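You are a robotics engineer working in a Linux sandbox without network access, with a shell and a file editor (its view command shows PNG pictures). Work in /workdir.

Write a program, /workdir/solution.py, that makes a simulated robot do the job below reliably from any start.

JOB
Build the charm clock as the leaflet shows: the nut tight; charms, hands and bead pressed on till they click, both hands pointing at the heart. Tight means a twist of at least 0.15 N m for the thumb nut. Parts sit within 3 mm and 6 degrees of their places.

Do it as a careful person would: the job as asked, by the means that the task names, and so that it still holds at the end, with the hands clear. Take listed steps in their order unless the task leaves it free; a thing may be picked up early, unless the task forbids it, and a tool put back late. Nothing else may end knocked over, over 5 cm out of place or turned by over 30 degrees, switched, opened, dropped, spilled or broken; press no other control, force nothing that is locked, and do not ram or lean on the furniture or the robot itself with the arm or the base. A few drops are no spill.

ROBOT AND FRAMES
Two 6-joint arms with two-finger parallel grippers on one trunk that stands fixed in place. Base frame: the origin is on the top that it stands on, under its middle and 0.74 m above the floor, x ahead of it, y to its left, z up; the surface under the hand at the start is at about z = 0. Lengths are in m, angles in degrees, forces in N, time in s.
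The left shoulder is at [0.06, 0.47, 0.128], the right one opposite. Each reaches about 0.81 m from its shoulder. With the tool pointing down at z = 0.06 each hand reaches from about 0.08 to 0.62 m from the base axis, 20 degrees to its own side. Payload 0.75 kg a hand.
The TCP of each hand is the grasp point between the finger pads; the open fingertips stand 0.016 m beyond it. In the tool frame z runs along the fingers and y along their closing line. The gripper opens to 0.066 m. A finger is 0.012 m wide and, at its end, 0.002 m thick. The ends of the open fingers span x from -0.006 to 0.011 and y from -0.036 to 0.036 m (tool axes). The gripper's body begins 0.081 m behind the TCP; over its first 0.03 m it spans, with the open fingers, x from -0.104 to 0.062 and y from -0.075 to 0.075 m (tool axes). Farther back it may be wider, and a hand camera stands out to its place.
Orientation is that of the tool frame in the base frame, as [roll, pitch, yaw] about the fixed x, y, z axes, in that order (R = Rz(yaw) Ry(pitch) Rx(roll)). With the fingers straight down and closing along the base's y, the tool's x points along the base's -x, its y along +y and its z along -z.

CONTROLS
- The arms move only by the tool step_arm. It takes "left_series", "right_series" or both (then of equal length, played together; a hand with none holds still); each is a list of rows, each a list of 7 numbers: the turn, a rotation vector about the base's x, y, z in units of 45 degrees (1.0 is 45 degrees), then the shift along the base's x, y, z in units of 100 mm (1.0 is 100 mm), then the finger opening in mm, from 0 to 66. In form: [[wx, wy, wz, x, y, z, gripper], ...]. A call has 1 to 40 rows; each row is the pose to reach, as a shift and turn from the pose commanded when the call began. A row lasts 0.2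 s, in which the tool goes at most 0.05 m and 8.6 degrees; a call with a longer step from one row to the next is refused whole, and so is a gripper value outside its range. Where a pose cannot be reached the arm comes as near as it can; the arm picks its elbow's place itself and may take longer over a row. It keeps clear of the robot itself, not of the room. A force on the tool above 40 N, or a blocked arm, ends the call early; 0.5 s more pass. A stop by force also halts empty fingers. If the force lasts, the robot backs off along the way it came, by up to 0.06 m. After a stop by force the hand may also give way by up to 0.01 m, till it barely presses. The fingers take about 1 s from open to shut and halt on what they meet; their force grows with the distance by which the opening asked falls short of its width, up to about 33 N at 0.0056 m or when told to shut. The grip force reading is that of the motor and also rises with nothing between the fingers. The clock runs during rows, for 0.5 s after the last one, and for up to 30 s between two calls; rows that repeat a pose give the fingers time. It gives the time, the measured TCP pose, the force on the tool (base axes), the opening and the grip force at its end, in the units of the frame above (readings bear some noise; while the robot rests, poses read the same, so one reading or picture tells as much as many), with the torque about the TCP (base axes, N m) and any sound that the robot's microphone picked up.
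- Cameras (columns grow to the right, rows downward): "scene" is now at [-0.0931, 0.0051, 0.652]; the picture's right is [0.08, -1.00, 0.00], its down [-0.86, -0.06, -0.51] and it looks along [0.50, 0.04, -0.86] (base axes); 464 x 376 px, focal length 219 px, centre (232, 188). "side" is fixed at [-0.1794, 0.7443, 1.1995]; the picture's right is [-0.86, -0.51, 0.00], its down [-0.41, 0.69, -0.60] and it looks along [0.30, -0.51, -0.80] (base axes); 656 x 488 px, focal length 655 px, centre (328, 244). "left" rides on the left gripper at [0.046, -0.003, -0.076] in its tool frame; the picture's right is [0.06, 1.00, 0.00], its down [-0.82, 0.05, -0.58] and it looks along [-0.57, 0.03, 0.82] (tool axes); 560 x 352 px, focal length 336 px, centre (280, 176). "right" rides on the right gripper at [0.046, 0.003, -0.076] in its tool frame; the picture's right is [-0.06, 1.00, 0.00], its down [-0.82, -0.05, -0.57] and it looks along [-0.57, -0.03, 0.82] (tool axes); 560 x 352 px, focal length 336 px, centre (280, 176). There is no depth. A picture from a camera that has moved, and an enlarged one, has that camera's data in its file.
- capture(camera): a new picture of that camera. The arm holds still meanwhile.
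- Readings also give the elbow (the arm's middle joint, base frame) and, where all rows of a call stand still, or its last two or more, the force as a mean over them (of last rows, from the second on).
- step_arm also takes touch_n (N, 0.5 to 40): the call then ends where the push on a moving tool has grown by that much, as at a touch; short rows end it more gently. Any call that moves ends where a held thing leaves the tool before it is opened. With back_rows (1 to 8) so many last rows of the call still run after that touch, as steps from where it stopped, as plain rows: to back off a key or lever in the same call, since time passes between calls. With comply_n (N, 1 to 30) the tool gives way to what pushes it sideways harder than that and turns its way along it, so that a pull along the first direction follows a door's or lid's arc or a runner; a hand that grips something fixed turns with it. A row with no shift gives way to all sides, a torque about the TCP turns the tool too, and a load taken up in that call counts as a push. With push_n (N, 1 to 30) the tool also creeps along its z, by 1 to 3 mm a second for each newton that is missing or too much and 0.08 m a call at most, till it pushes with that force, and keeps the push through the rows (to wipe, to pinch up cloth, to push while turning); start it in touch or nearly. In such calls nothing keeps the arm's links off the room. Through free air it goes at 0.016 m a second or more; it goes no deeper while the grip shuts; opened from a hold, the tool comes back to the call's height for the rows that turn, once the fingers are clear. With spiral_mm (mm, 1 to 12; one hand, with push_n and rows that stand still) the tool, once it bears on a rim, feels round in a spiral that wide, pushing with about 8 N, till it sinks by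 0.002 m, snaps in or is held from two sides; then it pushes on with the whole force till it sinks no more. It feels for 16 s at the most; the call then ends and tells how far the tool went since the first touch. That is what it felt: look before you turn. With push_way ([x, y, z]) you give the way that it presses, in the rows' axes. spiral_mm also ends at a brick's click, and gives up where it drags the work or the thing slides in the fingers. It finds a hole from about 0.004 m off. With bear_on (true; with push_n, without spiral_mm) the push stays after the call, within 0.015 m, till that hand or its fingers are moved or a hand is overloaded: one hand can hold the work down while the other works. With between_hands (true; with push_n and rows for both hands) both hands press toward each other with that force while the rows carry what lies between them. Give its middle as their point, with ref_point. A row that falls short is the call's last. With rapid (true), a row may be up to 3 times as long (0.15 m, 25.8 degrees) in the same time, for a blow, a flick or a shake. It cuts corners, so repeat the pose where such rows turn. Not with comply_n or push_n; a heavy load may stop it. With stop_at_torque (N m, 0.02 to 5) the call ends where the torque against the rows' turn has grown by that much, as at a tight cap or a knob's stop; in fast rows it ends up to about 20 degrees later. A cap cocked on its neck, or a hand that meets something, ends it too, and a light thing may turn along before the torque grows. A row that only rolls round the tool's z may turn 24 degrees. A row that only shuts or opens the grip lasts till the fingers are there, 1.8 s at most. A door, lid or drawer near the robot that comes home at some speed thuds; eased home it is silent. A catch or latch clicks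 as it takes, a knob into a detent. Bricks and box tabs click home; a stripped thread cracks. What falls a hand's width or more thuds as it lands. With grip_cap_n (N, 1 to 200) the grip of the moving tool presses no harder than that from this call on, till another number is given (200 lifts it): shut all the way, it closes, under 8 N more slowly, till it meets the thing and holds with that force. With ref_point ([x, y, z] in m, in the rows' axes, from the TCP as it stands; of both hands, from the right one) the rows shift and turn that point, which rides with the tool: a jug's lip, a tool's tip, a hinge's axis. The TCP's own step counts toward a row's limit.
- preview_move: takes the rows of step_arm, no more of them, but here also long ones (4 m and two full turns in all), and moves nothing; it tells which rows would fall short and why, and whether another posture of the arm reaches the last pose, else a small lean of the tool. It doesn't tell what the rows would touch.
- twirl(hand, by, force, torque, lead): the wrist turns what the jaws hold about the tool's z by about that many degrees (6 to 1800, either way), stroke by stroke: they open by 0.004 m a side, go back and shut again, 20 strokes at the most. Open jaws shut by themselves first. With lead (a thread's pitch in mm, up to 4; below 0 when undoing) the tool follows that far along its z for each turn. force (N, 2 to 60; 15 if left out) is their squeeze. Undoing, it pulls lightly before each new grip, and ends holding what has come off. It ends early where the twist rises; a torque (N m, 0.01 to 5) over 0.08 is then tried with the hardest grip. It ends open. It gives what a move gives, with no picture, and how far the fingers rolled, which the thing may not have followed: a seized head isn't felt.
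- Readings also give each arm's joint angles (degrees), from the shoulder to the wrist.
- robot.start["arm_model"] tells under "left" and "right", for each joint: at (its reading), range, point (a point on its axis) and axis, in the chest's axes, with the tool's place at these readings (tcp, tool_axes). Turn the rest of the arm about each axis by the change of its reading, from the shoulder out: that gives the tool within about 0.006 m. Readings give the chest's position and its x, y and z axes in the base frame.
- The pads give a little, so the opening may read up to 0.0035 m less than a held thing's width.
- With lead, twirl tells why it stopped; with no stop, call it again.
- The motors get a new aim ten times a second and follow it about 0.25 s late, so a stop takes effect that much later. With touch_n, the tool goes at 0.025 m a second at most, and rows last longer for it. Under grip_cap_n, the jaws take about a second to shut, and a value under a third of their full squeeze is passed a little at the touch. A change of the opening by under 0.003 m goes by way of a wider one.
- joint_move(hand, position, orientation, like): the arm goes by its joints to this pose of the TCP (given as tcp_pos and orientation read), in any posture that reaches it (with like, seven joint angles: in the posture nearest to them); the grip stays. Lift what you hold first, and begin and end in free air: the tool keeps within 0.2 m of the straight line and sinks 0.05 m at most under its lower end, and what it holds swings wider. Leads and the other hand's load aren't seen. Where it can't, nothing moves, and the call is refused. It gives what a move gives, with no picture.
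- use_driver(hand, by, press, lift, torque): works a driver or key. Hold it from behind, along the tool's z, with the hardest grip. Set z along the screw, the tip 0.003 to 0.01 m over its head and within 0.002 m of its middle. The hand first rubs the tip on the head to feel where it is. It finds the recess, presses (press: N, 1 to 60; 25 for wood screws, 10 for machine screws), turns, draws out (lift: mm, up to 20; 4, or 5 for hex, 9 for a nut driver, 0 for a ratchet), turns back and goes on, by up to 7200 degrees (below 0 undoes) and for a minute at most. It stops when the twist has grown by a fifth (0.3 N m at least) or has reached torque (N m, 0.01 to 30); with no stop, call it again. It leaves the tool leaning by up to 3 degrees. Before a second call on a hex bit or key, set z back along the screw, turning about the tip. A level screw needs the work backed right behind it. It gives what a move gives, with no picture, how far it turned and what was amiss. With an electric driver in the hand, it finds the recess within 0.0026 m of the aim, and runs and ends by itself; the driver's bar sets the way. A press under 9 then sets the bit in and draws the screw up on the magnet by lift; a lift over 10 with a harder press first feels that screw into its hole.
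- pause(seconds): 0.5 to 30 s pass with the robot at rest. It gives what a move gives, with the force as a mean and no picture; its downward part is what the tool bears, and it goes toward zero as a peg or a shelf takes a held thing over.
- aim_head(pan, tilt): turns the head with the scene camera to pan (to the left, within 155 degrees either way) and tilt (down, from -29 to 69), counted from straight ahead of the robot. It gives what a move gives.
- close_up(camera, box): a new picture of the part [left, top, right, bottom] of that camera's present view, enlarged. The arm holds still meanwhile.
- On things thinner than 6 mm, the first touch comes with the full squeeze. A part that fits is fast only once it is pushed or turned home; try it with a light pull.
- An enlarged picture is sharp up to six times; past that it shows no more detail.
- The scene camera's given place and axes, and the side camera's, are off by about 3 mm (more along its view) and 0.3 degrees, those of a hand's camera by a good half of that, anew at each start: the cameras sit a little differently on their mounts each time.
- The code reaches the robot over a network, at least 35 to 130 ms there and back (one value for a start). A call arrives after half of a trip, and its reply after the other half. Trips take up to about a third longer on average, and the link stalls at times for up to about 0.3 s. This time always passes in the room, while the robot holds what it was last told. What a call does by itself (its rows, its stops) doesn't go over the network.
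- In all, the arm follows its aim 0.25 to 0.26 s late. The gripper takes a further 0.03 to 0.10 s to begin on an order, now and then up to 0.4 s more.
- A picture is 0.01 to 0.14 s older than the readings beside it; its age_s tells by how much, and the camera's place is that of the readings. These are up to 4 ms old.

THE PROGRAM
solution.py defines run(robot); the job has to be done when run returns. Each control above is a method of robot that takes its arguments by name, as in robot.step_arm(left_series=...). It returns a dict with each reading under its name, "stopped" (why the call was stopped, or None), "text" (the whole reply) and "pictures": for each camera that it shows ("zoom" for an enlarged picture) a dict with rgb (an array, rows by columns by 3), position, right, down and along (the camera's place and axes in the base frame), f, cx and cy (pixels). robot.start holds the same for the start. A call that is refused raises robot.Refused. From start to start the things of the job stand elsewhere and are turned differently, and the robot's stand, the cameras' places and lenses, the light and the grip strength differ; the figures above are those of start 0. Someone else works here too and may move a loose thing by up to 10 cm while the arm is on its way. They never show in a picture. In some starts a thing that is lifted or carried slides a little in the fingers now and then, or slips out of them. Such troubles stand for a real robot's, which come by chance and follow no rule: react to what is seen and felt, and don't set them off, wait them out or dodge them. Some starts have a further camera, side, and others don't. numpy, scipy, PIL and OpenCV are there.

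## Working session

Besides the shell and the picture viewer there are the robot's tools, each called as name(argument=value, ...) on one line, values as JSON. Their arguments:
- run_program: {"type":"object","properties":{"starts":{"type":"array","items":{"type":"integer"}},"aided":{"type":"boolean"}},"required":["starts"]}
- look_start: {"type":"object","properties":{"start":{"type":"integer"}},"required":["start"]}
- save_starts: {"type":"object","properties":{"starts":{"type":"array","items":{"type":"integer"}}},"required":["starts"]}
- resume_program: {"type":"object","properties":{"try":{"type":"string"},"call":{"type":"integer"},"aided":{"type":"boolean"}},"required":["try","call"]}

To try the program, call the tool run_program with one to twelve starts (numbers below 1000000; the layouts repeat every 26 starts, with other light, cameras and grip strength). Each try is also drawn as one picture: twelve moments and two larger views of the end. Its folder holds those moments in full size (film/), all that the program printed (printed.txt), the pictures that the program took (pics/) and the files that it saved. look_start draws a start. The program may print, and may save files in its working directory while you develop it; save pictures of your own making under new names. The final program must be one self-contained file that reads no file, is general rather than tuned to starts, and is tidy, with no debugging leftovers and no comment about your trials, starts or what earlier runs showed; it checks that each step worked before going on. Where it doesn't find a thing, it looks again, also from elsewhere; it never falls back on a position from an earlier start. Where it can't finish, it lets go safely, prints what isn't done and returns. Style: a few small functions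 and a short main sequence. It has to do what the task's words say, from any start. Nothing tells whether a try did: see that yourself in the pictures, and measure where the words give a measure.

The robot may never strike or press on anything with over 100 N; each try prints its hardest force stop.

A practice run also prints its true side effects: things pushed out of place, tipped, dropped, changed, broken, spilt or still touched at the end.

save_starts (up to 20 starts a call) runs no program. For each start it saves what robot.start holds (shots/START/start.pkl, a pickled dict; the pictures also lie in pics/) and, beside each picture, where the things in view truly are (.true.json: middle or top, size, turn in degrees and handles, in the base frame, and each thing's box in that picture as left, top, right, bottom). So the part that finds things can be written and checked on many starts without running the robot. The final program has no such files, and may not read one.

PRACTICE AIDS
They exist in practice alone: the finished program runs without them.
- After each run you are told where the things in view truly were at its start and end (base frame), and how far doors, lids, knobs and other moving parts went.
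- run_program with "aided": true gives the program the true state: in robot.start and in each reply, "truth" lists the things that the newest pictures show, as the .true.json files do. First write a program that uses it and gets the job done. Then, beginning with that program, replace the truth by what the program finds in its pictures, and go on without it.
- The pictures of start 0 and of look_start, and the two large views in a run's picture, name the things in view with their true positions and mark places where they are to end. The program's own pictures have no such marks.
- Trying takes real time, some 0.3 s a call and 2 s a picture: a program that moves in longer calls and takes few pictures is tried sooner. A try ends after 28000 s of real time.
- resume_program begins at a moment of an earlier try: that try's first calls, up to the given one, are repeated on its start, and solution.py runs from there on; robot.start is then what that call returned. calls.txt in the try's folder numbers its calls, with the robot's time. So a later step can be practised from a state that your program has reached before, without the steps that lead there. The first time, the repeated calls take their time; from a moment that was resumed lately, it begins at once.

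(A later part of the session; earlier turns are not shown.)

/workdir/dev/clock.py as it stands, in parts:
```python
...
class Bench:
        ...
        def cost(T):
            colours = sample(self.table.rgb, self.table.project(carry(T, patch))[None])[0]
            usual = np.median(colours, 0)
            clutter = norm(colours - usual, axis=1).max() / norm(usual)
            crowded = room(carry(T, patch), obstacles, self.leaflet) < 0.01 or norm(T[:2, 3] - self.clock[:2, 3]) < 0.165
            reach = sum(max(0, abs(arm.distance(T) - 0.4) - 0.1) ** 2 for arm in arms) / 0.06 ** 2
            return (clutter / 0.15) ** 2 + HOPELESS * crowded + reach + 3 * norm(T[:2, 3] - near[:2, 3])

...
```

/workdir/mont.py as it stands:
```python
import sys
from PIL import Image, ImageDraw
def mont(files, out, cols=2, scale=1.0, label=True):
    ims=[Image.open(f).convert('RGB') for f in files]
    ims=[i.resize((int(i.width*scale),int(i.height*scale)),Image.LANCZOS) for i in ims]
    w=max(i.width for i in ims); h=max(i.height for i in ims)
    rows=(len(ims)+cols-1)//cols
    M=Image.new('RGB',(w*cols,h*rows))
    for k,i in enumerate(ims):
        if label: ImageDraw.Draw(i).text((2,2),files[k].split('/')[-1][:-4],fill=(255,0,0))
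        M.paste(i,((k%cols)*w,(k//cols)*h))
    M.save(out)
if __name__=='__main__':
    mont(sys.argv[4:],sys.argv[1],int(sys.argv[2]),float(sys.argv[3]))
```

run_program(starts=[157])

```text
start 157: the program ran to its end; ended at 28 s after 465 calls; force stops 0; side effects: none; picture: runs/038_start157/film.png
truly, at the start (base frame, m): clock case middle [0.281, 0.035, 0.037], turned -165.0 degrees; clock dial middle [0.271, 0.45, 0.016], turned 83.0 degrees; thumb nut middle [0.43, 0.196, 0.005], turned -86.0 degrees; flower charm middle [0.111, -0.054, 0.006], turned -2.0 degrees; star charm middle [0.025, -0.099, 0.006], turned 94.0 degrees; flower charm middle [0.102, -0.197, 0.006], turned 143.0 degrees; heart charm middle [0.038, -0.345, 0.006], turned -75.0 degrees; flower charm middle [0.14, -0.131, 0.006], turned -173.0 degrees; flower charm middle [0.223, -0.24, 0.006], turned -90.0 degrees; star charm middle [0.376, -0.193, 0.006], turned -11.0 degrees; flower charm middle [0.208, -0.368, 0.006], turned -98.0 degrees; flower charm middle [0.26, -0.142, 0.006], turned 0.0 degrees; star charm middle [0.284, -0.189, 0.006], turned 6.0 degrees; flower charm middle [0.281, -0.262, 0.006], turned -6.0 degrees; flower charm middle [0.374, -0.313, 0.006], turned -98.0 degrees; hour hand middle [0.15, 0.278, 0.005], turned -19.0 degrees
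truly, at the end (base frame, m): clock case middle [0.281, 0.035, 0.037], turned -165.0 degrees; clock dial middle [0.271, 0.45, 0.016], turned 83.0 degrees; thumb nut middle [0.43, 0.196, 0.005], turned -86.0 degrees; flower charm middle [0.111, -0.054, 0.006], turned -2.0 degrees; star charm middle [0.025, -0.099, 0.006], turned 94.0 degrees; flower charm middle [0.102, -0.197, 0.006], turned 143.0 degrees; heart charm middle [0.038, -0.345, 0.006], turned -75.0 degrees; flower charm middle [0.14, -0.131, 0.006], turned -173.0 degrees; flower charm middle [0.223, -0.24, 0.006], turned -90.0 degrees; star charm middle [0.376, -0.193, 0.006], turned -11.0 degrees; flower charm middle [0.208, -0.368, 0.006], turned -98.0 degrees; flower charm middle [0.26, -0.142, 0.006], turned 0.0 degrees; star charm middle [0.284, -0.189, 0.006], turned 6.0 degrees; flower charm middle [0.281, -0.262, 0.006], turned -6.0 degrees; flower charm middle [0.374, -0.313, 0.006], turned -98.0 degrees; hour hand middle [0.15, 0.278, 0.005], turned -19.0 degrees
103 0 158 162 158 145 135 132 140 153 162 165 155
103 -15 143 150 140 128 118 115 122 135 148 155 138
103 -25 130 140 128 120 113 110 118 128 138 148 125
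103 -35 125 132 122 115 110 108 115 122 130 140 120
103 -45 122 128 120 113 105 105 110 118 125 135 118
103 -55 120 125 115 108 100 100 105 115 122 130 113
```

```bash
cd /workdir && cat > dev/tr.py <<'E'
"""truth of one thing over the run: python3 dev/tr.py DIR NAME [first last]"""
import sys,pickle,numpy as np
L=pickle.load(open(f'/workdir/runs/{sys.argv[1]}/log.pkl','rb')); last=None
a,b=(int(x) for x in sys.argv[3:5]) if len(sys.argv)>3 else (0,1e9)
for e in L:
    for t in e[3].get('truth') or []:
        if t['name']==sys.argv[2] and a<=e[0]<=b:
            k=np.r_[np.array(t['centre'])*1000,t['yaw'],t['tilt']]
            if last is None or np.abs(k-last).max()>8: print(e[0],k.round().astype(int).tolist(),end='; '); last=k
print()
E
python3 dev/tr.py 036_start172 'heart charm'; awk '/STEP heart/{f=1} f' runs/036_start172/out.txt | grep -v -E 'preview|follow| release|survey|find_clock' | cut -c1-170 | head -42
```

```text
1 [37, -320, 6, -76, 0]; 212 [55, -241, 6, -74, 0]; 275 [68, -261, 6, -137, 180]; 303 [382, -87, 82, 93, 179]; 305 [382, -83, 51, 93, 179]; 309 [381, -81, 41, 93, 179]; 312 [375, -83, 71, 94, 178]; 314 [382, -79, 60, 93, 179]; 316 [382, -82, 49, 92, 179]; 324 [373, -83, 74, 93, 178]; 326 [383, -77, 67, 93, 179]; 327 [382, -81, 49, 93, 179]; 335 [328, -466, 264, 135, 176]; 347 [247, -285, 34, 177, 179]; 350 [249, -283, 23, 176, 179]; 353 [249, -283, 13, 177, 179]; 372 [381, -94, 78, 89, 180]; 374 [382, -79, 55, 93, 178]; 375 [381, -81, 46, 93, 178]; 383 [377, -80, 76, 94, 179]; 385 [384, -79, 59, 94, 179]; 386 [383, -83, 50, 93, 179]; 392 [381, -81, 41, 93, 179]; 395 [379, -83, 73, 94, 178]; 397 [383, -79, 59, 94, 179]; 398 [381, -82, 50, 94, 180]; 403 [382, -82, 41, 93, 180]; 407 [326, -460, 261, 42, 178]; 419 [248, -284, 33, 87, 180]; 422 [249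, -282, 22, 87, 180]; 425 [249, -283, 13, 87, 180]; 443 [385, -92, 78, 91, 179]; 445 [383, -78, 56, 93, 178]; 446 [381, -80, 47, 93, 178]; 454 [379, -81, 69, 95, 176]; 456 [383, -80, 54, 92, 178]; 460 [382, -81, 44, 92, 178]; 468 [378, -78, 88, 95, 177]; 470 [383, -79, 57, 93, 177]; 473 [383, -81, 45, 93, 177]; 479 [326, -460, 261, -46, 179]; 491 [249, -283, 35, -4, 176]; 494 [249, -283, 24, -4, 176]; 497 [249, -283, 13, -4, 176]; 517 [383, -92, 78, 91, 179]; 519 [383, -80, 56, 93, 179]; 522 [382, -81, 45, 93, 179]; 528 [384, -84, 71, 94, 179]; 530 [383, -82, 55, 94, 179]; 535 [382, -82, 45, 94, 178]; 541 [380, -85, 85, 94, 179]; 543 [384, -80, 60, 94, 178]; 544 [382, -82, 49, 93, 179]; 551 [332, -466, 262, 0, 178]; 563 [247, -285, 35, 57, 178]; 566 [249, -284, 24, 57, 178]; 569 [249, -284, 13, 57, 178]; 588 [384, -91, 78, 91, 177]; 590 [384, -78, 56, 93, 178]; 591 [382, -81, 46, 93, 177]; 599 [371, -77, 75, 102, 172]; 601 [383, -78, 57, 94, 174]; 602 [382, -82, 48, 94, 175]; 609 [387, -78, 40, 98, 146]; 612 [380, -85, 81, 99, 143]; 614 [434, -149, 8, -170, 90]; 
[187|202s] STEP heart at 12 real 259s
[209|202s] PICK heart right cost 2.2 at [  43.3 -319.6    0.0] y149.0 t0.0 heading -254 tilt 12 spin 0
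[210|220s]    r cmd[-291.6  143.4 -238.8]107° got[-291.4  142.1 -231.0] z62.5 F[0.3 1.2 1.8] Tz0.00 w36.4 
[211|220s]  sight heart [  33.6 -305.2    2.0] y16.9 t0.3 d [-9.7 14.4  2.0] share 0.94
[229|220s] PICK heart right cost 2.0 at [  33.6 -305.2    0.0] y16.9 t0.0 heading -253 tilt 12 spin 0
[230|227s]    r cmd[-7.5 16.0 -7.8]1° got[-7.4 14.8 -8.1] z54.4 F[-0.7  0.0  1.9] Tz0.00 w36.4 
[231|227s] !! sight the heart is not where it was
[231|227s] !! pick_up the heart is not where it was
[231|227s] !! press_fit the heart is not where it was
[231|227s] TAKE_STOCK clicks 0 done 2
[232|233s]    r cmd[ 295.7 -163.4  225.6]107° got[ 292.7 -162.8  218.8] z273.2 F[-2.6 -0.5 -2.5] Tz0.03 w36.4 
[235|233s] STEP heart at 12 real 334s
[266|249s] PICK heart right cost 0.5 at [  58.5 -239.9    0.0] y16.7 t0.0 heading -26 tilt 0 spin 0
[267|254s]    r cmd[-271.2  233.3 -220.4]27° got[-270.0  233.0 -215.3] z59.7 F[-0.4  0.9  2.3] Tz-0.02 w36.4 
[268|254s]  sight heart [  49.7 -227.4    2.4] y19.0 t0.2 d [-8.9 12.6  2.4] share 0.97
[269|256s]    r cmd[ -4.4  10.3 -18.7]2° got[ -3.7   8.8 -19.5] z40.1 F[0.7 0.0 1.0] Tz0.01 w36.4 
[270|256s]  sight heart [  49.3 -227.2    2.0] y19.1 t0.5 d [-0.3  0.2 -0.4] share 0.98
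[271|257s]    r cmd[ -0.9   1.6 -16.7]1° got[ -1.1   2.1 -17.2] z22.8 F[1.2 0.6 2.3] Tz-0.01 w36.4 
[272|258s]    r cmd[ 0.2 -0.5 -2.2]0° got[ 0.0  0.4 -1.2] z21.6 F[-0.4  0.3  2.6] Tz-0.02 w36.4 
[273|258s]  sight heart [  48.9 -227.2    1.7] y19.6 t0.7 d [-0.4  0.1 -0.3] share 1.00
[274|259s]    r cmd[0.0 0.0 0.0]0° got[ 0.3 -0.4 -0.8] z20.7 F[-0.3 -0.8  7.8] Tz-0.01 w21.5 
[275|261s] EVENT None stopped in row 10 (right hand): the held thing left the tool; the commanded pose is now the measured one
[275|261s]    r cmd[334.2 146.6  79.1]17° got[74.9 -3.0 83.9] z104.6 F[1.1 3.5 0.4] Tz0.03 w0.1 stopped in row 10 (right hand): the held thing left the tool; the commande
[275|261s] !! press_fit the heart slipped out
[275|261s] TAKE_STOCK clicks 0 done 2
[276|263s]    r cmd[0.0 0.0 0.0]0° got[-0.5 -0.4  0.1] z104.7 F[ 1.1  3.3 -0.4] Tz-0.02 w16.9 
[277|264s]    r cmd[ 0.0  0.0 40.0]0° got[-0.4 -3.8 34.2] z138.9 F[-0.3  0.3 -1.6] Tz0.01 w16.9 
[278|267s]    r cmd[ 203.1 -237.7  141.1]23° got[ 200.9 -234.0  144.7] z283.6 F[-2.0 -0.3 -2.2] Tz0.00 w16.9 
[281|268s] TILTED heart charm [0.068, -0.261, 0.006] 180
[282|268s] STEP heart at 12 real 392s
[293|268s] PICK heart right cost 0.7 at [  69.7 -259.1    0.0] y132.4 t0.0 heading 89 tilt 0 spin 0
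[294|283s]    r cmd[-262.0  204.4 -230.0]89° got[-261.4  203.8 -223.8] z60.8 F[-0.3  0.8  2.2] Tz-0.02 w37.0 
[295|283s]  sight heart [  64.6 -248.1    4.1] y135.1 t0.7 d [-5.1 10.9  4.1] share 1.00
[296|284s]    r cmd[ -6.6  17.0 -17.7]3° got[ -6.4  11.0 -21.1] z39.1 F[ 1.2 -3.5  1.1] Tz-0.03 w37.0 
[297|285s]    r cmd[-0.1  6.0 -1.4]0° got[-0.1  5.9 -2.1] z37.0 F[ 0.2 -2.6  0.3] Tz-0.01 w37.0 
[298|285s]  sight heart [  64.1 -247.4    4.2] y135.6 t1.1 d [-0.6  0.7  0.1] share 0.99
[299|286s]    r cmd[ -1.2   0.5 -11.8]1° got[-1.2  6.4 -7.2] z29.5 F[0.3 0.1 1.2] Tz-0.03 w37.0 
[300|287s]    r cmd[ 0.0 -5.9 -5.2]0° got[-0.5 -5.9 -6.2] z23.3 F[0.9 0.3 1.5] Tz-0.10 w37.0 
[301|287s]  sight heart [  62.9 -247.5    3.8] y135.7 t1.0 d [-1.1 -0.1 -0.4] share 0.98
[302|288s]    r cmd[0.0 0.0 0.0]0° got[-0.4  0.4 -0.4] z22.9 F[-0.2  1.4  4.4] Tz0.00 w21.5 
[303|294s]    r cmd[326.9 166.0  76.5]132° got[325.7 165.8  74.7] z97.6 F[0.8 1.1 1.0] Tz0.02 w21.5 
[304|294s]  held heart [ 2.9 -3.0 19.7] d [-0.3  0.1  0.3] [-0.1  0.3 -0.8] share 1.00 
```

```bash
cd /workdir && python3 dev/tr.py 036_start175 'hour hand' | cut -c1-520; grep -E 'EVENT|TILTED|!! press' runs/036_start175/out.txt | cut -c1-130 | head -14;  grep -A1 'left the tool' runs/03[6]*/out.txt runs/027*/out.txt | grep ' cmd' | grep 'left the' | cut -c1-150; grep -E 'sight hour' runs/036_start175/out.txt | sed -n 4,9p | cut -c1-110
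```

```text
1 [200, 194, 5, -32, 0]; 771 [201, 173, 3, 72, 171]; 823 [275, 15, 99, 85, 172]; 826 [277, 12, 82, 86, 171]; 831 [278, 13, 70, 86, 171]; 834 [278, 13, 59, 86, 171]; 840 [274, 13, 104, 87, 173]; 842 [274, 14, 79, 78, 173]; 846 [347, 464, 278, 82, 175]; 857 [153, 161, 30, -3, 178]; 860 [152, 159, 19, -3, 179]; 863 [151, 159, 8, -3, 179]; 883 [271, 22, 98, 86, 171]; 886 [277, 19, 82, 87, 171]; 892 [275, 19, 71, 87, 171]; 894 [275, 19, 62, 87, 171]; 897 [275, 19, 53, 87, 171]; 901 [271, 19, 103, 87, 171]; 903 [272, 22,
[197|214s] !! press_fit the heart is not where it was
[283|307s] EVENT pop None
[434|449s] EVENT None stopped in row 10 (right hand): the held thing left the tool; the commanded pose is now the measured one
[434|449s] !! press_fit the blue flower slipped out
[690|607s] !! press_fit the fingers did not get around the pink flower
[771|672s] EVENT thud stopped in row 12 (left hand): the held thing left the tool; the commanded pose is now the measured one
[771|672s] !! press_fit the hour hand slipped out
[776|676s] TILTED hour hand [0.201, 0.173, 0.003] 171
[796|696s] !! press_fit the hour hand is not where it was
[845|754s] !! press_fit the hour hand has turned between the fingers
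[868|781s] TILTED hour hand [0.15, 0.158, 0.003] 171
[938|891s] !! press_fit the hour hand did not click
[962|919s] TILTED hour hand [0.161, 0.187, 0.003] 171
[1027|1020s] !! press_fit the hour hand did not click
runs/036_start163/out.txt:[938|1000s]    l cmd[ -30.3 -169.6 -248.2]36° got[ 0.3 -0.4 -2.0] z282.9 F[-1.2 -0.1 -1.9] Tz-0.01 w0.3 stopped in row 1 (le
runs/036_start163/out.txt:[958|1021s]    l cmd[124.6 368.6 202.0]63° got[ 1.2  0.7 41.0] z119.0 F[-2.4  1.9  0.0] Tz0.00 w0.0 stopped in row 5 (left h
runs/036_start172/out.txt:[275|261s]    r cmd[334.2 146.6  79.1]17° got[74.9 -3.0 83.9] z104.6 F[1.1 3.5 0.4] Tz0.03 w0.1 stopped in row 10 (right han
runs/036_start172/out.txt:[614|808s]    r cmd[ -50.4 -394.1  188.6]2° got[ -29.6 -226.5  123.2] z214.6 F[-2.8 -0.7 -1.2] Tz0.00 w0.0 thud stopped in r
runs/036_start174/out.txt:[23|17s]    l cmd[-111.3 -386.6   91.0]18° got[-12.7 -35.3  95.1] z126.5 F[-2.2 -0.4 -1.5] Tz-0.04 w0.2 stopped in row 10 (l
runs/036_start175/out.txt:[434|449s]    r cmd[-103.5  225.6   82.3]50° got[-27.0  56.2  81.8] z99.9 F[2.9 4.0 0.2] Tz-0.05 w0.1 stopped in row 10 (rig
runs/036_start175/out.txt:[771|672s]    l cmd[  76.2 -173.2  103.4]62° got[ 36.6 -85.6  93.7] z112.6 F[ 1.1 -3.9  0.5] Tz0.01 w0.1 thud stopped in row
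runs/027_start112/out.txt:[22|19s]    l cmd[ 216.6 -298.5   93.8]74° got[-0.2 -1.0 74.1] z105.6 F[ 2.1 -3.0 -0.4] Tz-0.06 w0.0 stopped in row 6 (left 
runs/027_start122/out.txt:[21|20s]    l cmd[-110.1 -389.0   90.3]19° got[-103.0 -367.4   82.3] z115.4 F[ 1.3 -2.6  0.4] Tz-0.01 w0.0 stopped in row 14
runs/027_start122/out.txt:[151|146s]    l cmd[-243.8  -81.7  104.4]46° got[-72.9 -18.5  92.5] z108.3 F[-1.3  2.2 -0.5] Tz-0.03 w0.0 stopped in row 8 (
runs/027_start122/out.txt:[343|397s]    r cmd[-53.5 329.4  85.0]178° got[-12.2  85.8  64.2] z82.4 F[0.8 2.5 0.8] Tz0.06 w0.2 stopped in row 11 (right 
runs/027_start55/out.txt:[448|442s]    r cmd[-157.1  357.7   80.2]19° got[-130.9  307.4   82.6] z100.0 F[3.0 5.1 0.4] Tz0.00 w0.0 thud stopped in row 
[791|693s]  sight hour hand [180.2 177.2   1.4] y-17.1 t0.6 d [-2.3 -1.8  1.4] share 0.74
[793|694s]  sight hour hand [180.5 176.9   1.5] y-16.0 t0.9 d [ 0.3 -0.3  0.1] share 0.78
[814|713s]  sight hour hand [181.8 176.6   2.2] y-17.7 t0.6 d [-0.8 -2.4  2.2] share 0.73
[817|715s]  sight hour hand [181.8 176.7   2.2] y-17.8 t1.6 d [0.1 0.1 0.1] share 0.99
[821|717s]  sight hour hand [181.8 176.8   2.3] y-17.8 t2.2 d [-0.0  0.1  0.1] share 0.87
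[872|785s]  sight hour hand [148.5 176.3  -0.6] y-89.2 t1.0 d [-1.0  1.5 -0.6] share 0.80
```

```bash
cd /workdir && python3 - <<'E'
import cv2,glob,numpy as np
def pic(d,n):
    fs=sorted(glob.glob(f'runs/{d}/pics/*.png'),key=lambda f:int(f.split('/')[-1].split('_')[0]))
    return None
print(open('dev/an2.py').read())
E
python3 mont.py pics/m.png 3 0.5 runs/036_start175/ov/{0791,0793,0817}.jpg runs/036_start172/ov/{0268,0295,0301}.jpg
```

```text
import sys,json,glob,pickle,re
sys.path.insert(0,'/workdir/dev')
import numpy as np, cv2, clock as C
np.set_printoptions(precision=2, suppress=True, linewidth=200)
def pics(d):
    """call number -> picture dict"""
    log=pickle.load(open(d+'/log.pkl','rb')); files=sorted(glob.glob(d+'/pics/*.json'),key=lambda f:int(re.match(r'\d+',f.split('/')[-1]).group()))
    files=[f for f in files if 'true' not in f]; meta=[(f,json.load(open(f))) for f in files]
    out={}; k=0
    for n,name,kw,e,last in log:
        if name in('capture','close_up'):
            p=dict(list(e['pictures'].values())[0])
            for j in range(k,len(meta)):
                if np.allclose(meta[j][1]['position'],p['position'],atol=2e-4) and abs(meta[j][1]['f']-p['f'])<0.6 and abs(meta[j][1]['cx']-p['cx'])<0.6 and abs(meta[j][1]['cy']-p['cy'])<0.6:
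                    p['file']=meta[j][0][:-5]+'.png'; k=j+1; break
            out[n]=(p,last,kw)
    return out
def view(P,n):
    p=dict(P[n][0]); p['rgb']=cv2.imread(p['file'])[...,::-1]; return C.View(p)
```

View /workdir/pics/m.png

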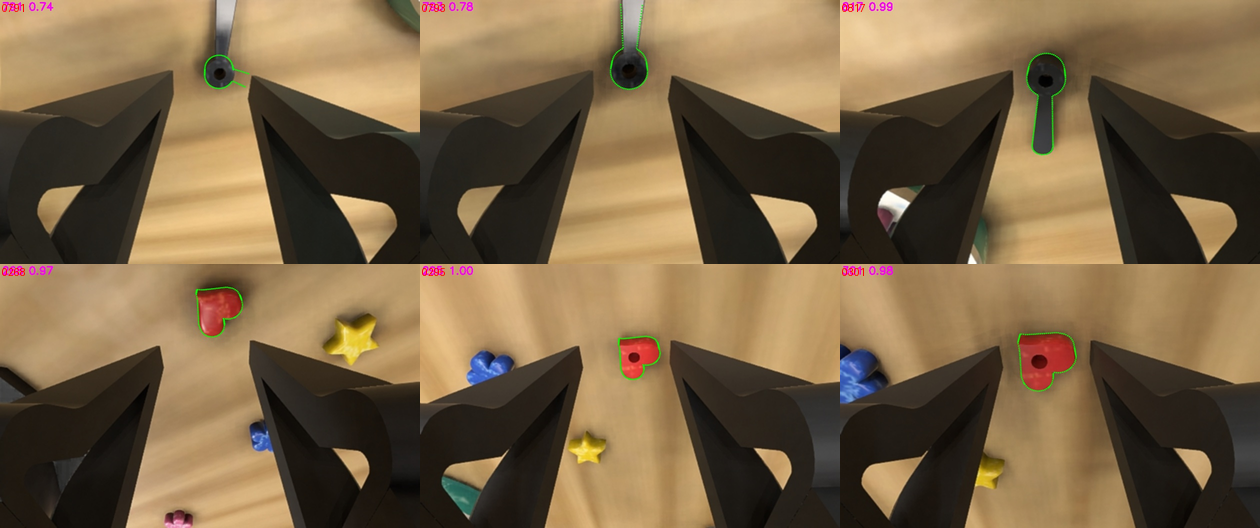

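```bash
cd /workdir && awk '/STEP star at 6/{f=1} f' runs/036_start180/out.txt | grep -v -E 'preview|follow|survey|find_clock|sight' | cut -c1-150 | head -44
```

```text
[298|340s] STEP star at 6 real 444s
[299|343s]    l cmd[ 31.7 311.2 204.6]73° got[ 33.7 306.6 211.8] z287.2 F[-2.6 -0.8 -2.0] Tz-0.03 w31.3 
[310|343s] PICK star right cost 4.3 at [ 415.5 -158.1    0.0] y16.7 t0.0 heading 53 tilt -28 spin 216
[311|355s]    r cmd[  76.9  302.1 -227.4]59° got[  78.8  300.6 -224.7] z59.2 F[0.3 0.2 0.6] Tz0.04 w40.8 
[313|357s]    r cmd[ -2.0   7.7 -15.5]2° got[ -2.8   7.8 -17.0] z41.8 F[-0.6 -0.5  1.7] Tz0.00 w40.8 
[315|358s]    r cmd[  1.5   0.8 -14.9]1° got[  2.6   1.0 -13.7] z28.0 F[ 0.5 -0.1  1.8] Tz0.04 w40.8 
[316|359s]    r cmd[-1.1 -0.1 -3.6]0° got[-1.3  0.5 -3.9] z24.1 F[0.8 1.4 0.7] Tz0.03 w40.8 
[318|360s]    r cmd[0.0 0.0 0.0]0° got[-0.5  0.7 -0.8] z23.4 F[ 1.0 -0.8  4.5] Tz0.02 w25.2 
[319|364s]    r cmd[-36.2 237.1  77.6]17° got[-36.5 233.1  68.8] z92.2 F[-3.8 -4.9 -0.4] Tz-0.02 w25.1 
[320|364s]  held star [ 4.8 -1.6 20.5] d [-1.6 -0.1  0.8] [-0.4  0.2 -0.6] share 0.92 
[320|364s]  clock [296.3  85.4   4.6] y-178.4 t0.0 d [-2.6  2.1  4.0] lean [-0.7  2.3  0.0] share 0.97
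[321|365s]    r cmd[ -2.6   6.3 -22.7]2° got[ -0.3   9.5 -17.8] z75.0 F[0.5 1.3 1.7] Tz-0.01 w25.1 
[322|366s]    r cmd[-2.3 -3.2 -6.7]0° got[ -1.7  -4.2 -13.2] z61.8 F[2.3 3.4 0.9] Tz0.03 w25.1 
[323|367s]    r cmd[-0.6  1.0  0.0]0° got[-0.7  0.1 -0.2] z61.6 F[0.3 1.3 0.5] Tz0.00 w25.1 
[324|367s]  held star [ 4.9 -1.5 20.2] d [ 0.1  0.0 -0.3] [ 0.3 -0.1  0.3] share 0.99 
[325|368s]    r cmd[ 0.0  0.0 16.5]0° got[-1.5 -1.4  2.8] z64.5 F[-0.2 -1.7 -1.4] Tz0.00 w25.1 
[326|369s]    r cmd[3.1 3.2 0.0]0° got[ 2.8  4.7 11.5] z76.0 F[-1.9 -5.3 -1.1] Tz-0.02 w25.1 
[327|370s]    r cmd[ 0.3 -1.5 -7.3]0° got[ 1.3  1.4 -0.5] z75.5 F[0.7 1.3 1.3] Tz-0.05 w25.1 
[328|371s]    r cmd[-1.0 -2.9 -6.9]0° got[ -2.0  -2.9 -10.3] z65.2 F[0.7 2.6 0.3] Tz0.01 w25.1 
[329|371s]  held star [ 5.0 -1.5 20.1] d [ 0.0 -0.0 -0.1] [ 0.2 -0.2  0.2] share 0.93 
[330|372s]    r cmd[1.9 0.8 0.0]0° got[ 1.5 -0.4 -0.7] z63.8 F[-1.0 -2.7  0.0] Tz-0.01 w25.1 
[331|373s]    r cmd[0.4 1.2 0.0]0° got[ 0.1 -0.1  0.9] z64.7 F[-2.6 -4.0 -0.4] Tz-0.03 w25.1 
[332|374s]    r cmd[0.3 1.3 0.0]0° got[0.2 1.4 1.0] z65.7 F[-2.7 -5.2 -0.3] Tz-0.02 w25.1 
[333|374s]  held star [ 4.9 -1.6 20.3] d [-0.1 -0.1  0.2] [-0.6  0.1 -0.5] share 0.90 
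[333|374s]  lower from [ -0.0   0.3 -10.6] [ 0.1  0.0 -0.1]
[334|375s]    r cmd[-0.0  0.2 -3.5]0° got[ 0.9  1.3 -1.1] z64.7 F[-0.7 -2.0  0.1] Tz0.03 w25.1 
[335|376s]    r cmd[-0.6 -0.6 -3.5]0° got[ 0.8  0.9 -0.5] z64.2 F[0.9 0.8 2.3] Tz0.02 w25.1 
[336|377s]    r cmd[-1.0 -1.2 -3.5]0° got[-0.9 -0.9 -5.6] z58.6 F[1.3 0.7 0.5] Tz0.04 w25.1 
[337|378s]    r cmd[-0.5 -0.6 -3.5]0° got[ 0.2  0.3 -0.9] z57.7 F[0.2 0.5 2.0] Tz0.05 w25.1 
[338|379s]    r cmd[-0.6 -0.8 -3.5]0° got[-0.4 -0.3 -3.0] z54.7 F[1.4 0.5 7.6] Tz0.08 w25.1 snap
[338|379s]  lowered to [-0.6 -1.0  0.5] [-0.8  0.5 -0.2] F8
[339|380s]    r cmd[0.0 0.0 3.0]0° got[0.0 0.0 0.0] z54.7 F[0.5 1.3 4.3] Tz0.04 w25.1 
[340|381s]    r cmd[0.0 0.0 0.0]0° got[-0.9 -1.1 -0.9] z53.8 F[-1.6 -0.4  0.0] Tz0.04 w32.1 
[340|381s]  release roll 14.2
[341|382s]    r cmd[ 0.0  0.0 40.0]0° got[-2.6 -3.2 16.8] z70.6 F[ 0.0  0.5 -1.6] Tz-0.01 w32.1 
[341|382s] DONE star at 6
[341|382s] STEP star at 9 real 513s
[343|382s] PICK star right cost 0.1 at [ 243.1 -240.3    0.0] y52.9 t0.0 heading -199 tilt 0 spin 216
[344|387s]    r cmd[-119.7 -322.4  -16.0]91° got[-116.4 -318.3   16.7] z87.3 F[0.0 0.5 1.5] Tz0.01 w41.0 
[346|389s]    r cmd[-17.1   5.0 -45.5]4° got[-17.0   4.5 -44.8] z42.0 F[0.5 0.3 1.2] Tz-0.01 w41.0 
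[347|390s]    r cmd[-0.1  0.5 -5.2]0° got[ 0.5  1.5 -6.0] z36.0 F[0.9 0.5 0.6] Tz-0.01 w41.0 
[349|391s]    r cmd[  1.2   0.1 -13.7]1° got[  0.4  -0.0 -13.6] z22.4 F[0.3 0.8 2.2] Tz-0.02 w41.0 
[350|392s]    r cmd[ 0.8  0.1 -2.5]0° got[ 0.8  0.8 -3.2] z19.2 F[0.6 0.5 1.4] Tz0.01 w41.0 
[352|393s]    r cmd[0.0 0.0 0.0]0° got[ 1.1 -0.1 -0.4] z18.4 F[ 1.2 -1.2  7.3] Tz0.02 w24.5 
```

```bash
cd /workdir && for s in 180 163; do echo == $s; grep -n -B7 -m2 'EVENT pop' runs/036_start$s/out.txt | grep -v -E 'preview|survey|find_clock' | cut -d- -f2- | cut -c1-150;  grep -A1 -m2 'EVENT pop' runs/036_start$s/out.txt | grep cmd | cut -c1-150; done; grep -E 'EVENT|TAKE_STOCK|STEP|PICK' runs/036_start180/out.txt | sed -n 12,40p | cut -c1-110
```

```text
== 180
[263|305s]  follow [301.7  80.1   0.1] y178.2 t0.0 d [-0.2 -0.2 -0.6] share 0.98
[263|305s]  lower from [  0.5   0.0 -12.4] [-0.2 -0.3 -0.2]
[264|306s]    l cmd[ 0.3  0.0 -3.5]0° got[ 0.6 -0.8 -2.0] z56.8 F[-0.1  0.0  2.1] Tz0.03 w24.2 
[265|307s]    l cmd[-0.1  0.5 -3.5]0° got[ 0.1  0.2 -2.8] z54.0 F[-0.2 -0.4  1.5] Tz-0.02 w24.2 
[266|308s]    l cmd[-0.1  0.4 -3.5]0° got[ 0.2  0.1 -3.4] z50.6 F[1.3 0.4 1.9] Tz-0.01 w24.2 
[267|309s]    l cmd[-0.2  0.3 -3.5]0° got[-0.2  0.2 -3.2] z47.4 F[-0.4  0.6  2.6] Tz0.01 w24.2 snap
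[267|309s]  lowered to [-0.2  0.4 -1.0] [ 0.3  0.0 -0.1] F3
273:[268|311s] EVENT pop None
-
[381|429s]  lower from [-0.9 -0.4 -9.4] [ 0.2 -0.7  0.2]
[382|430s]    l cmd[-0.5 -0.3 -3.5]0° got[ 1.0 -0.2 -1.5] z55.3 F[0.1 0.0 1.6] Tz0.01 w26.6 
[383|431s]    l cmd[-1.1 -0.2 -3.5]0° got[-0.6 -0.1 -2.6] z52.7 F[-1.4  0.2  2.6] Tz-0.02 w26.6 
[384|432s]    l cmd[-0.7 -0.1 -3.5]0° got[-0.5  0.0 -3.3] z49.4 F[-0.4  1.7  4.6] Tz-0.02 w26.6 snap
[384|432s]  lowered to [-0.7 -0.2 -1.9] [ 0.5 -0.8  0.1] F5
[385|434s]    l cmd[0.0 0.0 0.0]0° got[-0.2  0.1 -0.7] z48.7 F[-0.1  0.4  0.3] Tz-0.01 w33.3 
[385|434s]  release roll -50.3
410:[386|435s] EVENT pop None
[268|311s]    l cmd[0.0 0.0 0.0]0° got[ 0.5  1.1 -0.2] z47.2 F[-0.7  0.4  1.5] Tz-0.01 w31.2 pop
[386|435s]    l cmd[ 0.0  0.0 40.0]0° got[-2.7  3.8 26.4] z75.1 F[ 0.4 -0.9 -1.8] Tz0.01 w33.3 pop
== 163
[378|420s]  follow [268.2 112.1   0.4] y-156.0 t0.0 d [ 0.8  0.1 -0.4] share 0.98
[378|420s]  lower from [-0.2  1.1 -9.8] [-0.5 -0.2 -0.8]
[379|421s]    r cmd[-0.1  0.7 -3.5]0° got[-0.3  0.7 -1.3] z56.7 F[0.6 0.4 1.6] Tz-0.02 w26.7 
[380|422s]    r cmd[ 0.0  0.2 -3.5]0° got[-0.1  0.0 -2.6] z54.1 F[0.6 0.8 0.9] Tz0.02 w26.7 
[381|422s]    r cmd[ 0.1  0.2 -3.5]0° got[ 0.1 -0.2 -3.1] z51.0 F[0.9 0.6 1.5] Tz-0.01 w26.7 
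[382|423s]    r cmd[ 0.0  0.3 -3.5]0° got[-0.3  0.4 -2.6] z48.4 F[0.5 0.8 2.6] Tz-0.05 w26.7 snap
[382|423s]  lowered to [ 0.4  0.2 -0.3] [-0.9  0.0 -0.9] F3
420:[383|424s] EVENT pop None
-
[401|442s]    l cmd[ 3.8  3.7 48.7]2° got[ 0.8  5.1 26.2] z75.9 F[ 0.6 -0.9 -7.8] Tz0.04 w24.8 
[402|442s]  held star [ 2.6  1.9 19.0] d [-0.9  0.5  0.7] [ 0.0 -0.3  2.1] share 0.79 
[402|442s]  match 0.54
[402|442s]  match 0.57
[402|442s] !! see_clock the clock is not where it was
[402|442s] !! press_fit the clock is not where it was
[402|442s] TAKE_STOCK clicks 7 done 9
447:[403|453s] EVENT pop None
[383|424s]    r cmd[0.0 0.0 0.0]0° got[-1.9  1.3  0.1] z48.5 F[-0.6 -0.5  5.7] Tz-0.03 w33.6 pop
[403|453s]    l cmd[ 29.8 422.6 204.4]9° got[ 33.7 418.3 222.3] z297.9 F[-0.2  0.2 -1.9] Tz0.02 w24.4 pop
[269|312s] TAKE_STOCK clicks 1 done 4
[274|315s] STEP star at 3 real 416s
[276|315s] PICK star left cost 0.9 at [303.3 154.9  30.0] y-121.8 t0.0 heading -86 tilt 0 spin 72
[298|340s] STEP star at 6 real 444s
[310|343s] PICK star right cost 4.3 at [ 415.5 -158.1    0.0] y16.7 t0.0 heading 53 tilt -28 spin 216
[341|382s] STEP star at 9 real 513s
[343|382s] PICK star right cost 0.1 at [ 243.1 -240.3    0.0] y52.9 t0.0 heading -199 tilt 0 spin 216
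[363|406s] STEP blue flower at 1 real 550s
[366|411s] PICK blue flower left cost 0.8 at [180.8 -99.5   0.0] y56.9 t0.0 heading -87 tilt -10 spin 216
[386|435s] EVENT pop None
[386|435s] TAKE_STOCK clicks 4 done 7
[391|439s] STEP star at 6 real 603s
[393|439s] PICK star left cost 0.9 at [371.5  81.8  30.0] y177.7 t0.0 heading -74 tilt 0 spin 0
[403|451s] EVENT pop None
[428|484s] TAKE_STOCK clicks 4 done 7
[433|487s] STEP star at 6 real 680s
[435|487s] PICK star left cost 0.9 at [366.9  89.8  30.0] y-179.0 t0.0 heading -71 tilt 0 spin 0
[445|500s] EVENT pop None
[445|500s] TAKE_STOCK clicks 3 done 6
[472|532s] STEP star at 6 real 745s
[474|532s] PICK star left cost 0.5 at [451.5 173.0   0.0] y-150.0 t0.0 heading -6 tilt 0 spin 0
[500|559s] STEP star at 9 real 779s
[513|562s] PICK star left cost 0.8 at [298.1  16.6  30.0] y38.1 t0.0 heading -34 tilt 0 spin 216
[523|580s] EVENT pop None
[538|594s] TAKE_STOCK clicks 4 done 7
[543|598s] STEP star at 6 real 842s
[545|598s] PICK star left cost 0.9 at [363.1  96.5  30.0] y-178.4 t0.0 heading -34 tilt 0 spin 0
[556|612s] EVENT pop None
[556|612s] TAKE_STOCK clicks 3 done 6
```

```bash
cd /workdir && cat > dev/pops.py <<'E'
import sys,glob,pickle,re,numpy as np
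np.set_printoptions(precision=1,suppress=True,linewidth=200)
n=0;ok=[]
for a in sys.argv[1:]:
  for d in sorted(glob.glob(f'/workdir/runs/{a}*')):
    try: L=pickle.load(open(d+'/log.pkl','rb'))
    except Exception: continue
    O=open(d+'/out.txt').read().split('\n')
    picks=[(int(re.match(r'\[(\d+)',l).group(1)),l) for l in O if '] PICK' in l]
    M=[e for e in L if e[1]=='step_arm']
    for i,e in enumerate(M):
        h=str(e[3].get('heard'))
        if 'snap' in h:
            n+=1; s='left' if 'left_series' in e[2] else 'right'
            nxt=[(k,x) for k,x in enumerate(M[i:i+4]) if 'pop' in str(x[3].get('heard'))]
            p=[l for c,l in picks if c<e[0]][-1]
            if nxt:
                k,x=nxt[0]; row=x[2].get(s+'_series',[[0]*7])[-1]
                print(d[-3:],e[0],re.sub(r'.*PICK | cost.*\]| y\S+ t\S+| spin.*','',p),'F',np.array(e[3][s+'_wrist_force']),'gf',e[3][s+'_grasp_force'],'| +',k,x[3].get('heard'),'dz',round(row[5]*100),'open',round(row[6]))
print(n,'snaps')
E
python3 dev/pops.py 028 036
```

```text
163 382 blue flower right heading 20 tilt -10 F [0.5 0.8 2.6] gf 29.7 | + 1 pop dz 0 open 34
163 576 blue flower left heading -188 tilt 0 F [-0.2  1.4 10.8] gf 30.2 | + 2 pop dz 0 open 34
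163 641 star left heading 54 tilt 0 F [1.4 1.9 2.6] gf 30.1 | + 1 pop dz 0 open 31
163 1215 pink flower left heading -71 tilt -28 F [-5.7  4.2 16.6] gf 29.6 | + 1 pop dz 7 open 0
174 246 star left heading -119 tilt 0 F [-1.1  2.6 12.8] gf 33.0 | + 3 pop dz 40 open 31
175 282 star right heading -227 tilt 0 F [-0.7 -0.6  4.1] gf 32.8 | + 1 pop dz 0 open 31
180 267 star left heading -31 tilt 0 F [-0.4  0.6  2.6] gf 31.7 | + 1 pop dz 0 open 31
180 384 blue flower left heading -87 tilt -10 F [-0.4  1.7  4.6] gf 31.8 | + 2 pop dz 40 open 34
240 snaps
```

```bash
cd /workdir && python3 - <<'E'
import pickle,numpy as np
for d,n in (('180',267),('175',282),('163',641),('163',382),('174',246),('163',576),('180',384)):
    L=pickle.load(open(f'runs/036_start{d}/log.pkl','rb'))
    def last(i,step):
        while not L[i][3].get('truth') or not any(t['name']=='clock dial' for t in L[i][3]['truth']): i+=step
        return L[i][0],L[i][3]['truth']
    out=[]
    for k,T in (last(n-1,-1),last(n+2,1)):
        c=next(t for t in T if t['name']=='clock dial')
        s=''
        for t in T:
            v=np.array(t['centre'])-c['centre']
            if 'charm' in t['name'] and np.hypot(*v[:2])<0.1:
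                h=(-(np.degrees(np.arctan2(v[1],v[0]))-c['yaw']-90)/30)%12
                s+=f" {t['name'][:2]}@{h:.1f} r{np.hypot(*v[:2])*1000:.0f} z{t['centre'][2]*1000:.0f} y{(t['yaw']-c['yaw']+36)%72-36:.0f} t{t['tilt']};"
        print(d,k,c['centre'][:2],c['yaw'],s[:260])
    for e in L[n-1:n+2]:
        if e[1]=='step_arm':
            s='left' if 'left_series' in e[2] else 'right'; print('    ',e[0],e[3].get('heard'),e[3][s+'_wrist_force'],e[3][s+'_wrist_torque'],e[3][s+'_orientation'],e[3][s+'_width'])
E
```

```text
180 267 [0.301, 0.082] 88.0  st@3.0 r74 z37 y0 t0; he@12.0 r74 z36 y0 t0;
180 270 [0.301, 0.082] 88.0  st@3.0 r74 z37 y-12 t0; he@12.0 r74 z36 y0 t0;
     267 snap [-0.4, 0.6, 2.6] [0.07, 0.03, 0.01] [179.8, 0.3, 176.5] 0.0242
     268 pop [-0.7, 0.4, 1.5] [0.08, -0.02, -0.01] [179.8, 0.2, 176.5] 0.0312
     269 None [0.1, 0.3, -3.2] [-0.07, -0.02, 0.02] [178.5, -0.8, 176.5] 0.0313
175 282 [0.261, 0.02] -93.0  he@0.0 r73 z36 y0 t0; st@3.0 r73 z36 y0 t1;
175 285 [0.26, 0.02] -94.0  he@12.0 r74 z36 y1 t0; st@2.9 r73 z37 y-19 t0;
     282 snap [-0.7, -0.6, 4.1] [-0.19, 0.29, 0.02] [178.3, -1.4, -37.7] 0.0241
     283 pop [0.1, -0.8, 0.0] [0.03, -0.01, -0.02] [178.4, -1.4, -37.7] 0.0312
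     284 None [0.3, -0.5, -2.4] [0.08, -0.07, 0.03] [176.2, -1.8, -37.9] 0.0312
163 641 [0.27, 0.12] 115.0  fl@1.0 r73 z36 y0 t0; st@3.0 r76 z36 y1 t0; he@0.0 r74 z36 y0 t0; fl@7.0 r75 z36 y1 t0; st@6.0 r75 z36 y0 t1; fl@4.0 r74 z36 y0 t0; st@9.0 r72 z36 y0 t0; fl@10.0 r74 z37 y1 t0;
163 644 [0.271, 0.12] 115.0  fl@1.0 r74 z36 y0 t0; st@3.0 r76 z36 y1 t0; he@0.0 r75 z36 y0 t0; fl@7.0 r74 z36 y1 t0; st@5.9 r74 z37 y1 t0; fl@4.0 r74 z36 y-1 t0; st@9.0 r72 z36 y-1 t0; fl@10.0 r74 z37 y1 t0;
     641 snap [1.4, 1.9, 2.6] [0.08, 0.03, 0.02] [-179.2, -1.6, -118.2] 0.0244
     642 pop [-1.4, 2.4, 6.7] [0.01, -0.09, -0.02] [-179.4, -1.6, -118.1] 0.0313
     643 None [-0.3, 0.4, -1.1] [-0.03, -0.07, 0.01] [178.9, -1.1, -118.1] 0.0316
163 382 [0.264, 0.113] 117.0  fl@1.0 r73 z36 y0 t0; st@3.0 r76 z36 y1 t0; he@12.0 r74 z36 y0 t0; fl@7.0 r75 z36 y1 t0; st@6.0 r76 z36 y1 t0; fl@4.0 r74 z36 y0 t0; st@9.0 r73 z36 y0 t0; fl@10.0 r74 z36 y0 t2;
163 385 [0.264, 0.113] 117.0  fl@1.0 r73 z36 y0 t0; st@3.0 r75 z36 y1 t0; he@12.0 r74 z36 y0 t0; fl@7.0 r75 z36 y1 t0; st@6.0 r76 z36 y0 t0; fl@4.0 r74 z36 y0 t0; st@9.0 r73 z36 y0 t0; fl@10.0 r74 z36 y1 t0;
     382 snap [0.5, 0.8, 2.6] [-0.26, 0.13, -0.05] [176.8, 9.5, -156.2] 0.0267
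     383 pop [-0.6, -0.5, 5.7] [-0.06, 0.01, -0.03] [176.8, 9.8, -156.1] 0.0336
     384 None [0.0, -0.3, -1.8] [0.09, -0.07, 0.0] [178.4, 8.4, -156.0] 0.0336
174 246 [0.17, 0.227] -155.0  he@12.0 r74 z36 y1 t0; st@3.0 r73 z36 y0 t2;
174 249 [0.17, 0.229] -156.0  he@0.0 r74 z36 y1 t0; st@3.0 r73 z36 y1 t0;
     246 snap [-1.1, 2.6, 12.8] [0.07, 0.1, -0.02] [-179.6, -3.7, 39.3] 0.0244
     247 None [0.2, -3.3, 1.6] [-0.23, 0.14, 0.05] [-179.6, -3.8, 39.3] 0.0243
     248 None [0.6, -0.4, 0.2] [-0.13, -0.02, 0.01] [-179.1, -4.0, 39.3] 0.0313
163 576 [0.273, 0.119] 114.0  fl@1.0 r73 z36 y0 t0; st@3.0 r76 z36 y1 t0; he@0.0 r74 z36 y0 t0; fl@7.0 r74 z36 y1 t0; st@6.0 r74 z36 y-1 t0; fl@4.0 r73 z36 y-1 t0; st@9.0 r73 z36 y-1 t0; fl@10.0 r76 z36 y0 t1;
163 579 [0.273, 0.119] 114.0  fl@1.0 r73 z36 y0 t0; st@3.0 r76 z36 y1 t0; he@0.0 r74 z36 y0 t0; fl@7.0 r74 z36 y1 t0; st@6.0 r74 z36 y-1 t0; fl@4.0 r73 z36 y-1 t0; st@9.0 r73 z36 y-1 t0; fl@10.0 r75 z37 y1 t0;
     576 snap [-0.2, 1.4, 10.8] [0.33, 0.24, -0.02] [179.1, 1.6, 60.5] 0.0265
     577 None [0.0, -1.8, 7.0] [0.18, 0.1, -0.03] [179.1, 1.6, 60.5] 0.0265
     578 pop [-0.7, -0.3, 0.2] [-0.04, -0.03, 0.0] [179.1, 1.6, 60.5] 0.0336
180 384 [0.298, 0.084] 89.0  fl@1.0 r73 z36 y0 t1; st@3.0 r74 z36 y0 t0; he@0.0 r74 z36 y0 t0; st@6.0 r75 z36 y-1 t0; st@9.0 r74 z36 y0 t0;
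180 387 [0.298, 0.084] 89.0  fl@1.0 r74 z37 y15 t0; st@3.0 r75 z36 y0 t0; he@0.0 r74 z36 y0 t0; st@6.0 r75 z36 y-1 t0; st@9.1 r73 z36 y0 t0;
     384 snap [-0.4, 1.7, 4.6] [0.11, 0.0, -0.02] [179.6, 11.6, 70.7] 0.0266
     385 None [-0.1, 0.4, 0.3] [0.04, 0.04, -0.01] [179.7, 11.5, 70.6] 0.0333
     386 pop [0.4, -0.9, -1.8] [-0.05, -0.06, 0.01] [-179.0, 10.4, 71.0] 0.0333
```

```bash
cd /workdir && grep -n -A9 'def let_go' src_old2/e_robot.py; grep -n -A16 'def press_fit' src_old2/h_steps.py; grep -n -A8 'def lower' src_old2/h_steps.py; python3 dev/pops.py 027 026 025 024 023; python3 - <<'E'
import pickle,glob,numpy as np
for pat in ('028','036'):
    F=[];G=[]
    for d in sorted(glob.glob(f'runs/{pat}*')):
        L=[e for e in pickle.load(open(d+'/log.pkl','rb')) if e[1]=='step_arm']
        g=[]
        for i,e in enumerate(L):
            if 'snap' in str(e[3].get('heard')):
                s='left' if 'left_series' in e[2] else 'right'; F.append(e[3][s+'_wrist_force'][2]); g.append(e[3][s+'_grasp_force'])
        if g: G.append((d[-3:],round(np.median(g))))
    print(pat,np.percentile(F,[10,25,50,75,90]),G)
E
```

```text
171:    def let_go(self):
172-        """Eases the push without pulling at the part, opens a little and rises."""
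173-        if self.push > 6:
174-            self.rise(0.4 * self.push * MM)
175-        self.grip(max(self.width, 0.01) + 7 * MM)
176-        self.load = None
177-        self.rise(0.04)
178-
179-    def holding_at(self, T, height=0.0):
180-        """The tool's pose that takes the held part to T, or that far above it."""
272:def press_fit(bench, step):
273-    """Presses a charm, a hand or the bead on until it clicks."""
274-    arm = fetch(bench, step.kind, bench.clock @ step.place)
275-    place = step.place @ level(0, 0, 0, arm.load.spin)
276-    for attempt in range(3):
277-        clicks = bench.link.clicks
278-        line_up(bench, arm, place)
279-        if bench.link.clicks == clicks:
280-            lower(arm, bench.clock @ place, 12 + 4 * attempt)
281-        if bench.link.clicks > clicks:
282-            return arm.let_go()
283-        arm.unload()
284-    raise Trouble(f"the {step.name} did not click")
70:def lower(arm, T, force):
71-    """Lowers the held part toward T until it clicks or bears with that force."""
72-    for _ in range(25):
73-        shift, turned = gap(arm.holding_at(T), arm.tool)
74-        step = np.r_[shift[:2] * 0.6 * (arm.push < 6), -3.5 * MM]
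75-        if not arm.move(nudged(arm.tool, step)) or arm.push > force or shift[2] > 4 * MM:
76-            return
77-
78-
t55 55 heart right heading 29 tilt 12 F [ 2.5  3.3 -1.2] gf 32.5 | + 2 pop dz 0 open 0
24 snaps
028 [ 3.06  5.3   8.3  10.55 12.68] [('130', 33), ('133', 33), ('135', 33), ('136', 33), ('140', 33)]
036 [ 2.6   3.8   7.    9.9  12.28] [('158', 33), ('160', 33), ('163', 30), ('164', 24), ('165', 28), ('169', 33), ('174', 33), ('175', 33), ('178', 21), ('180', 32)]
```

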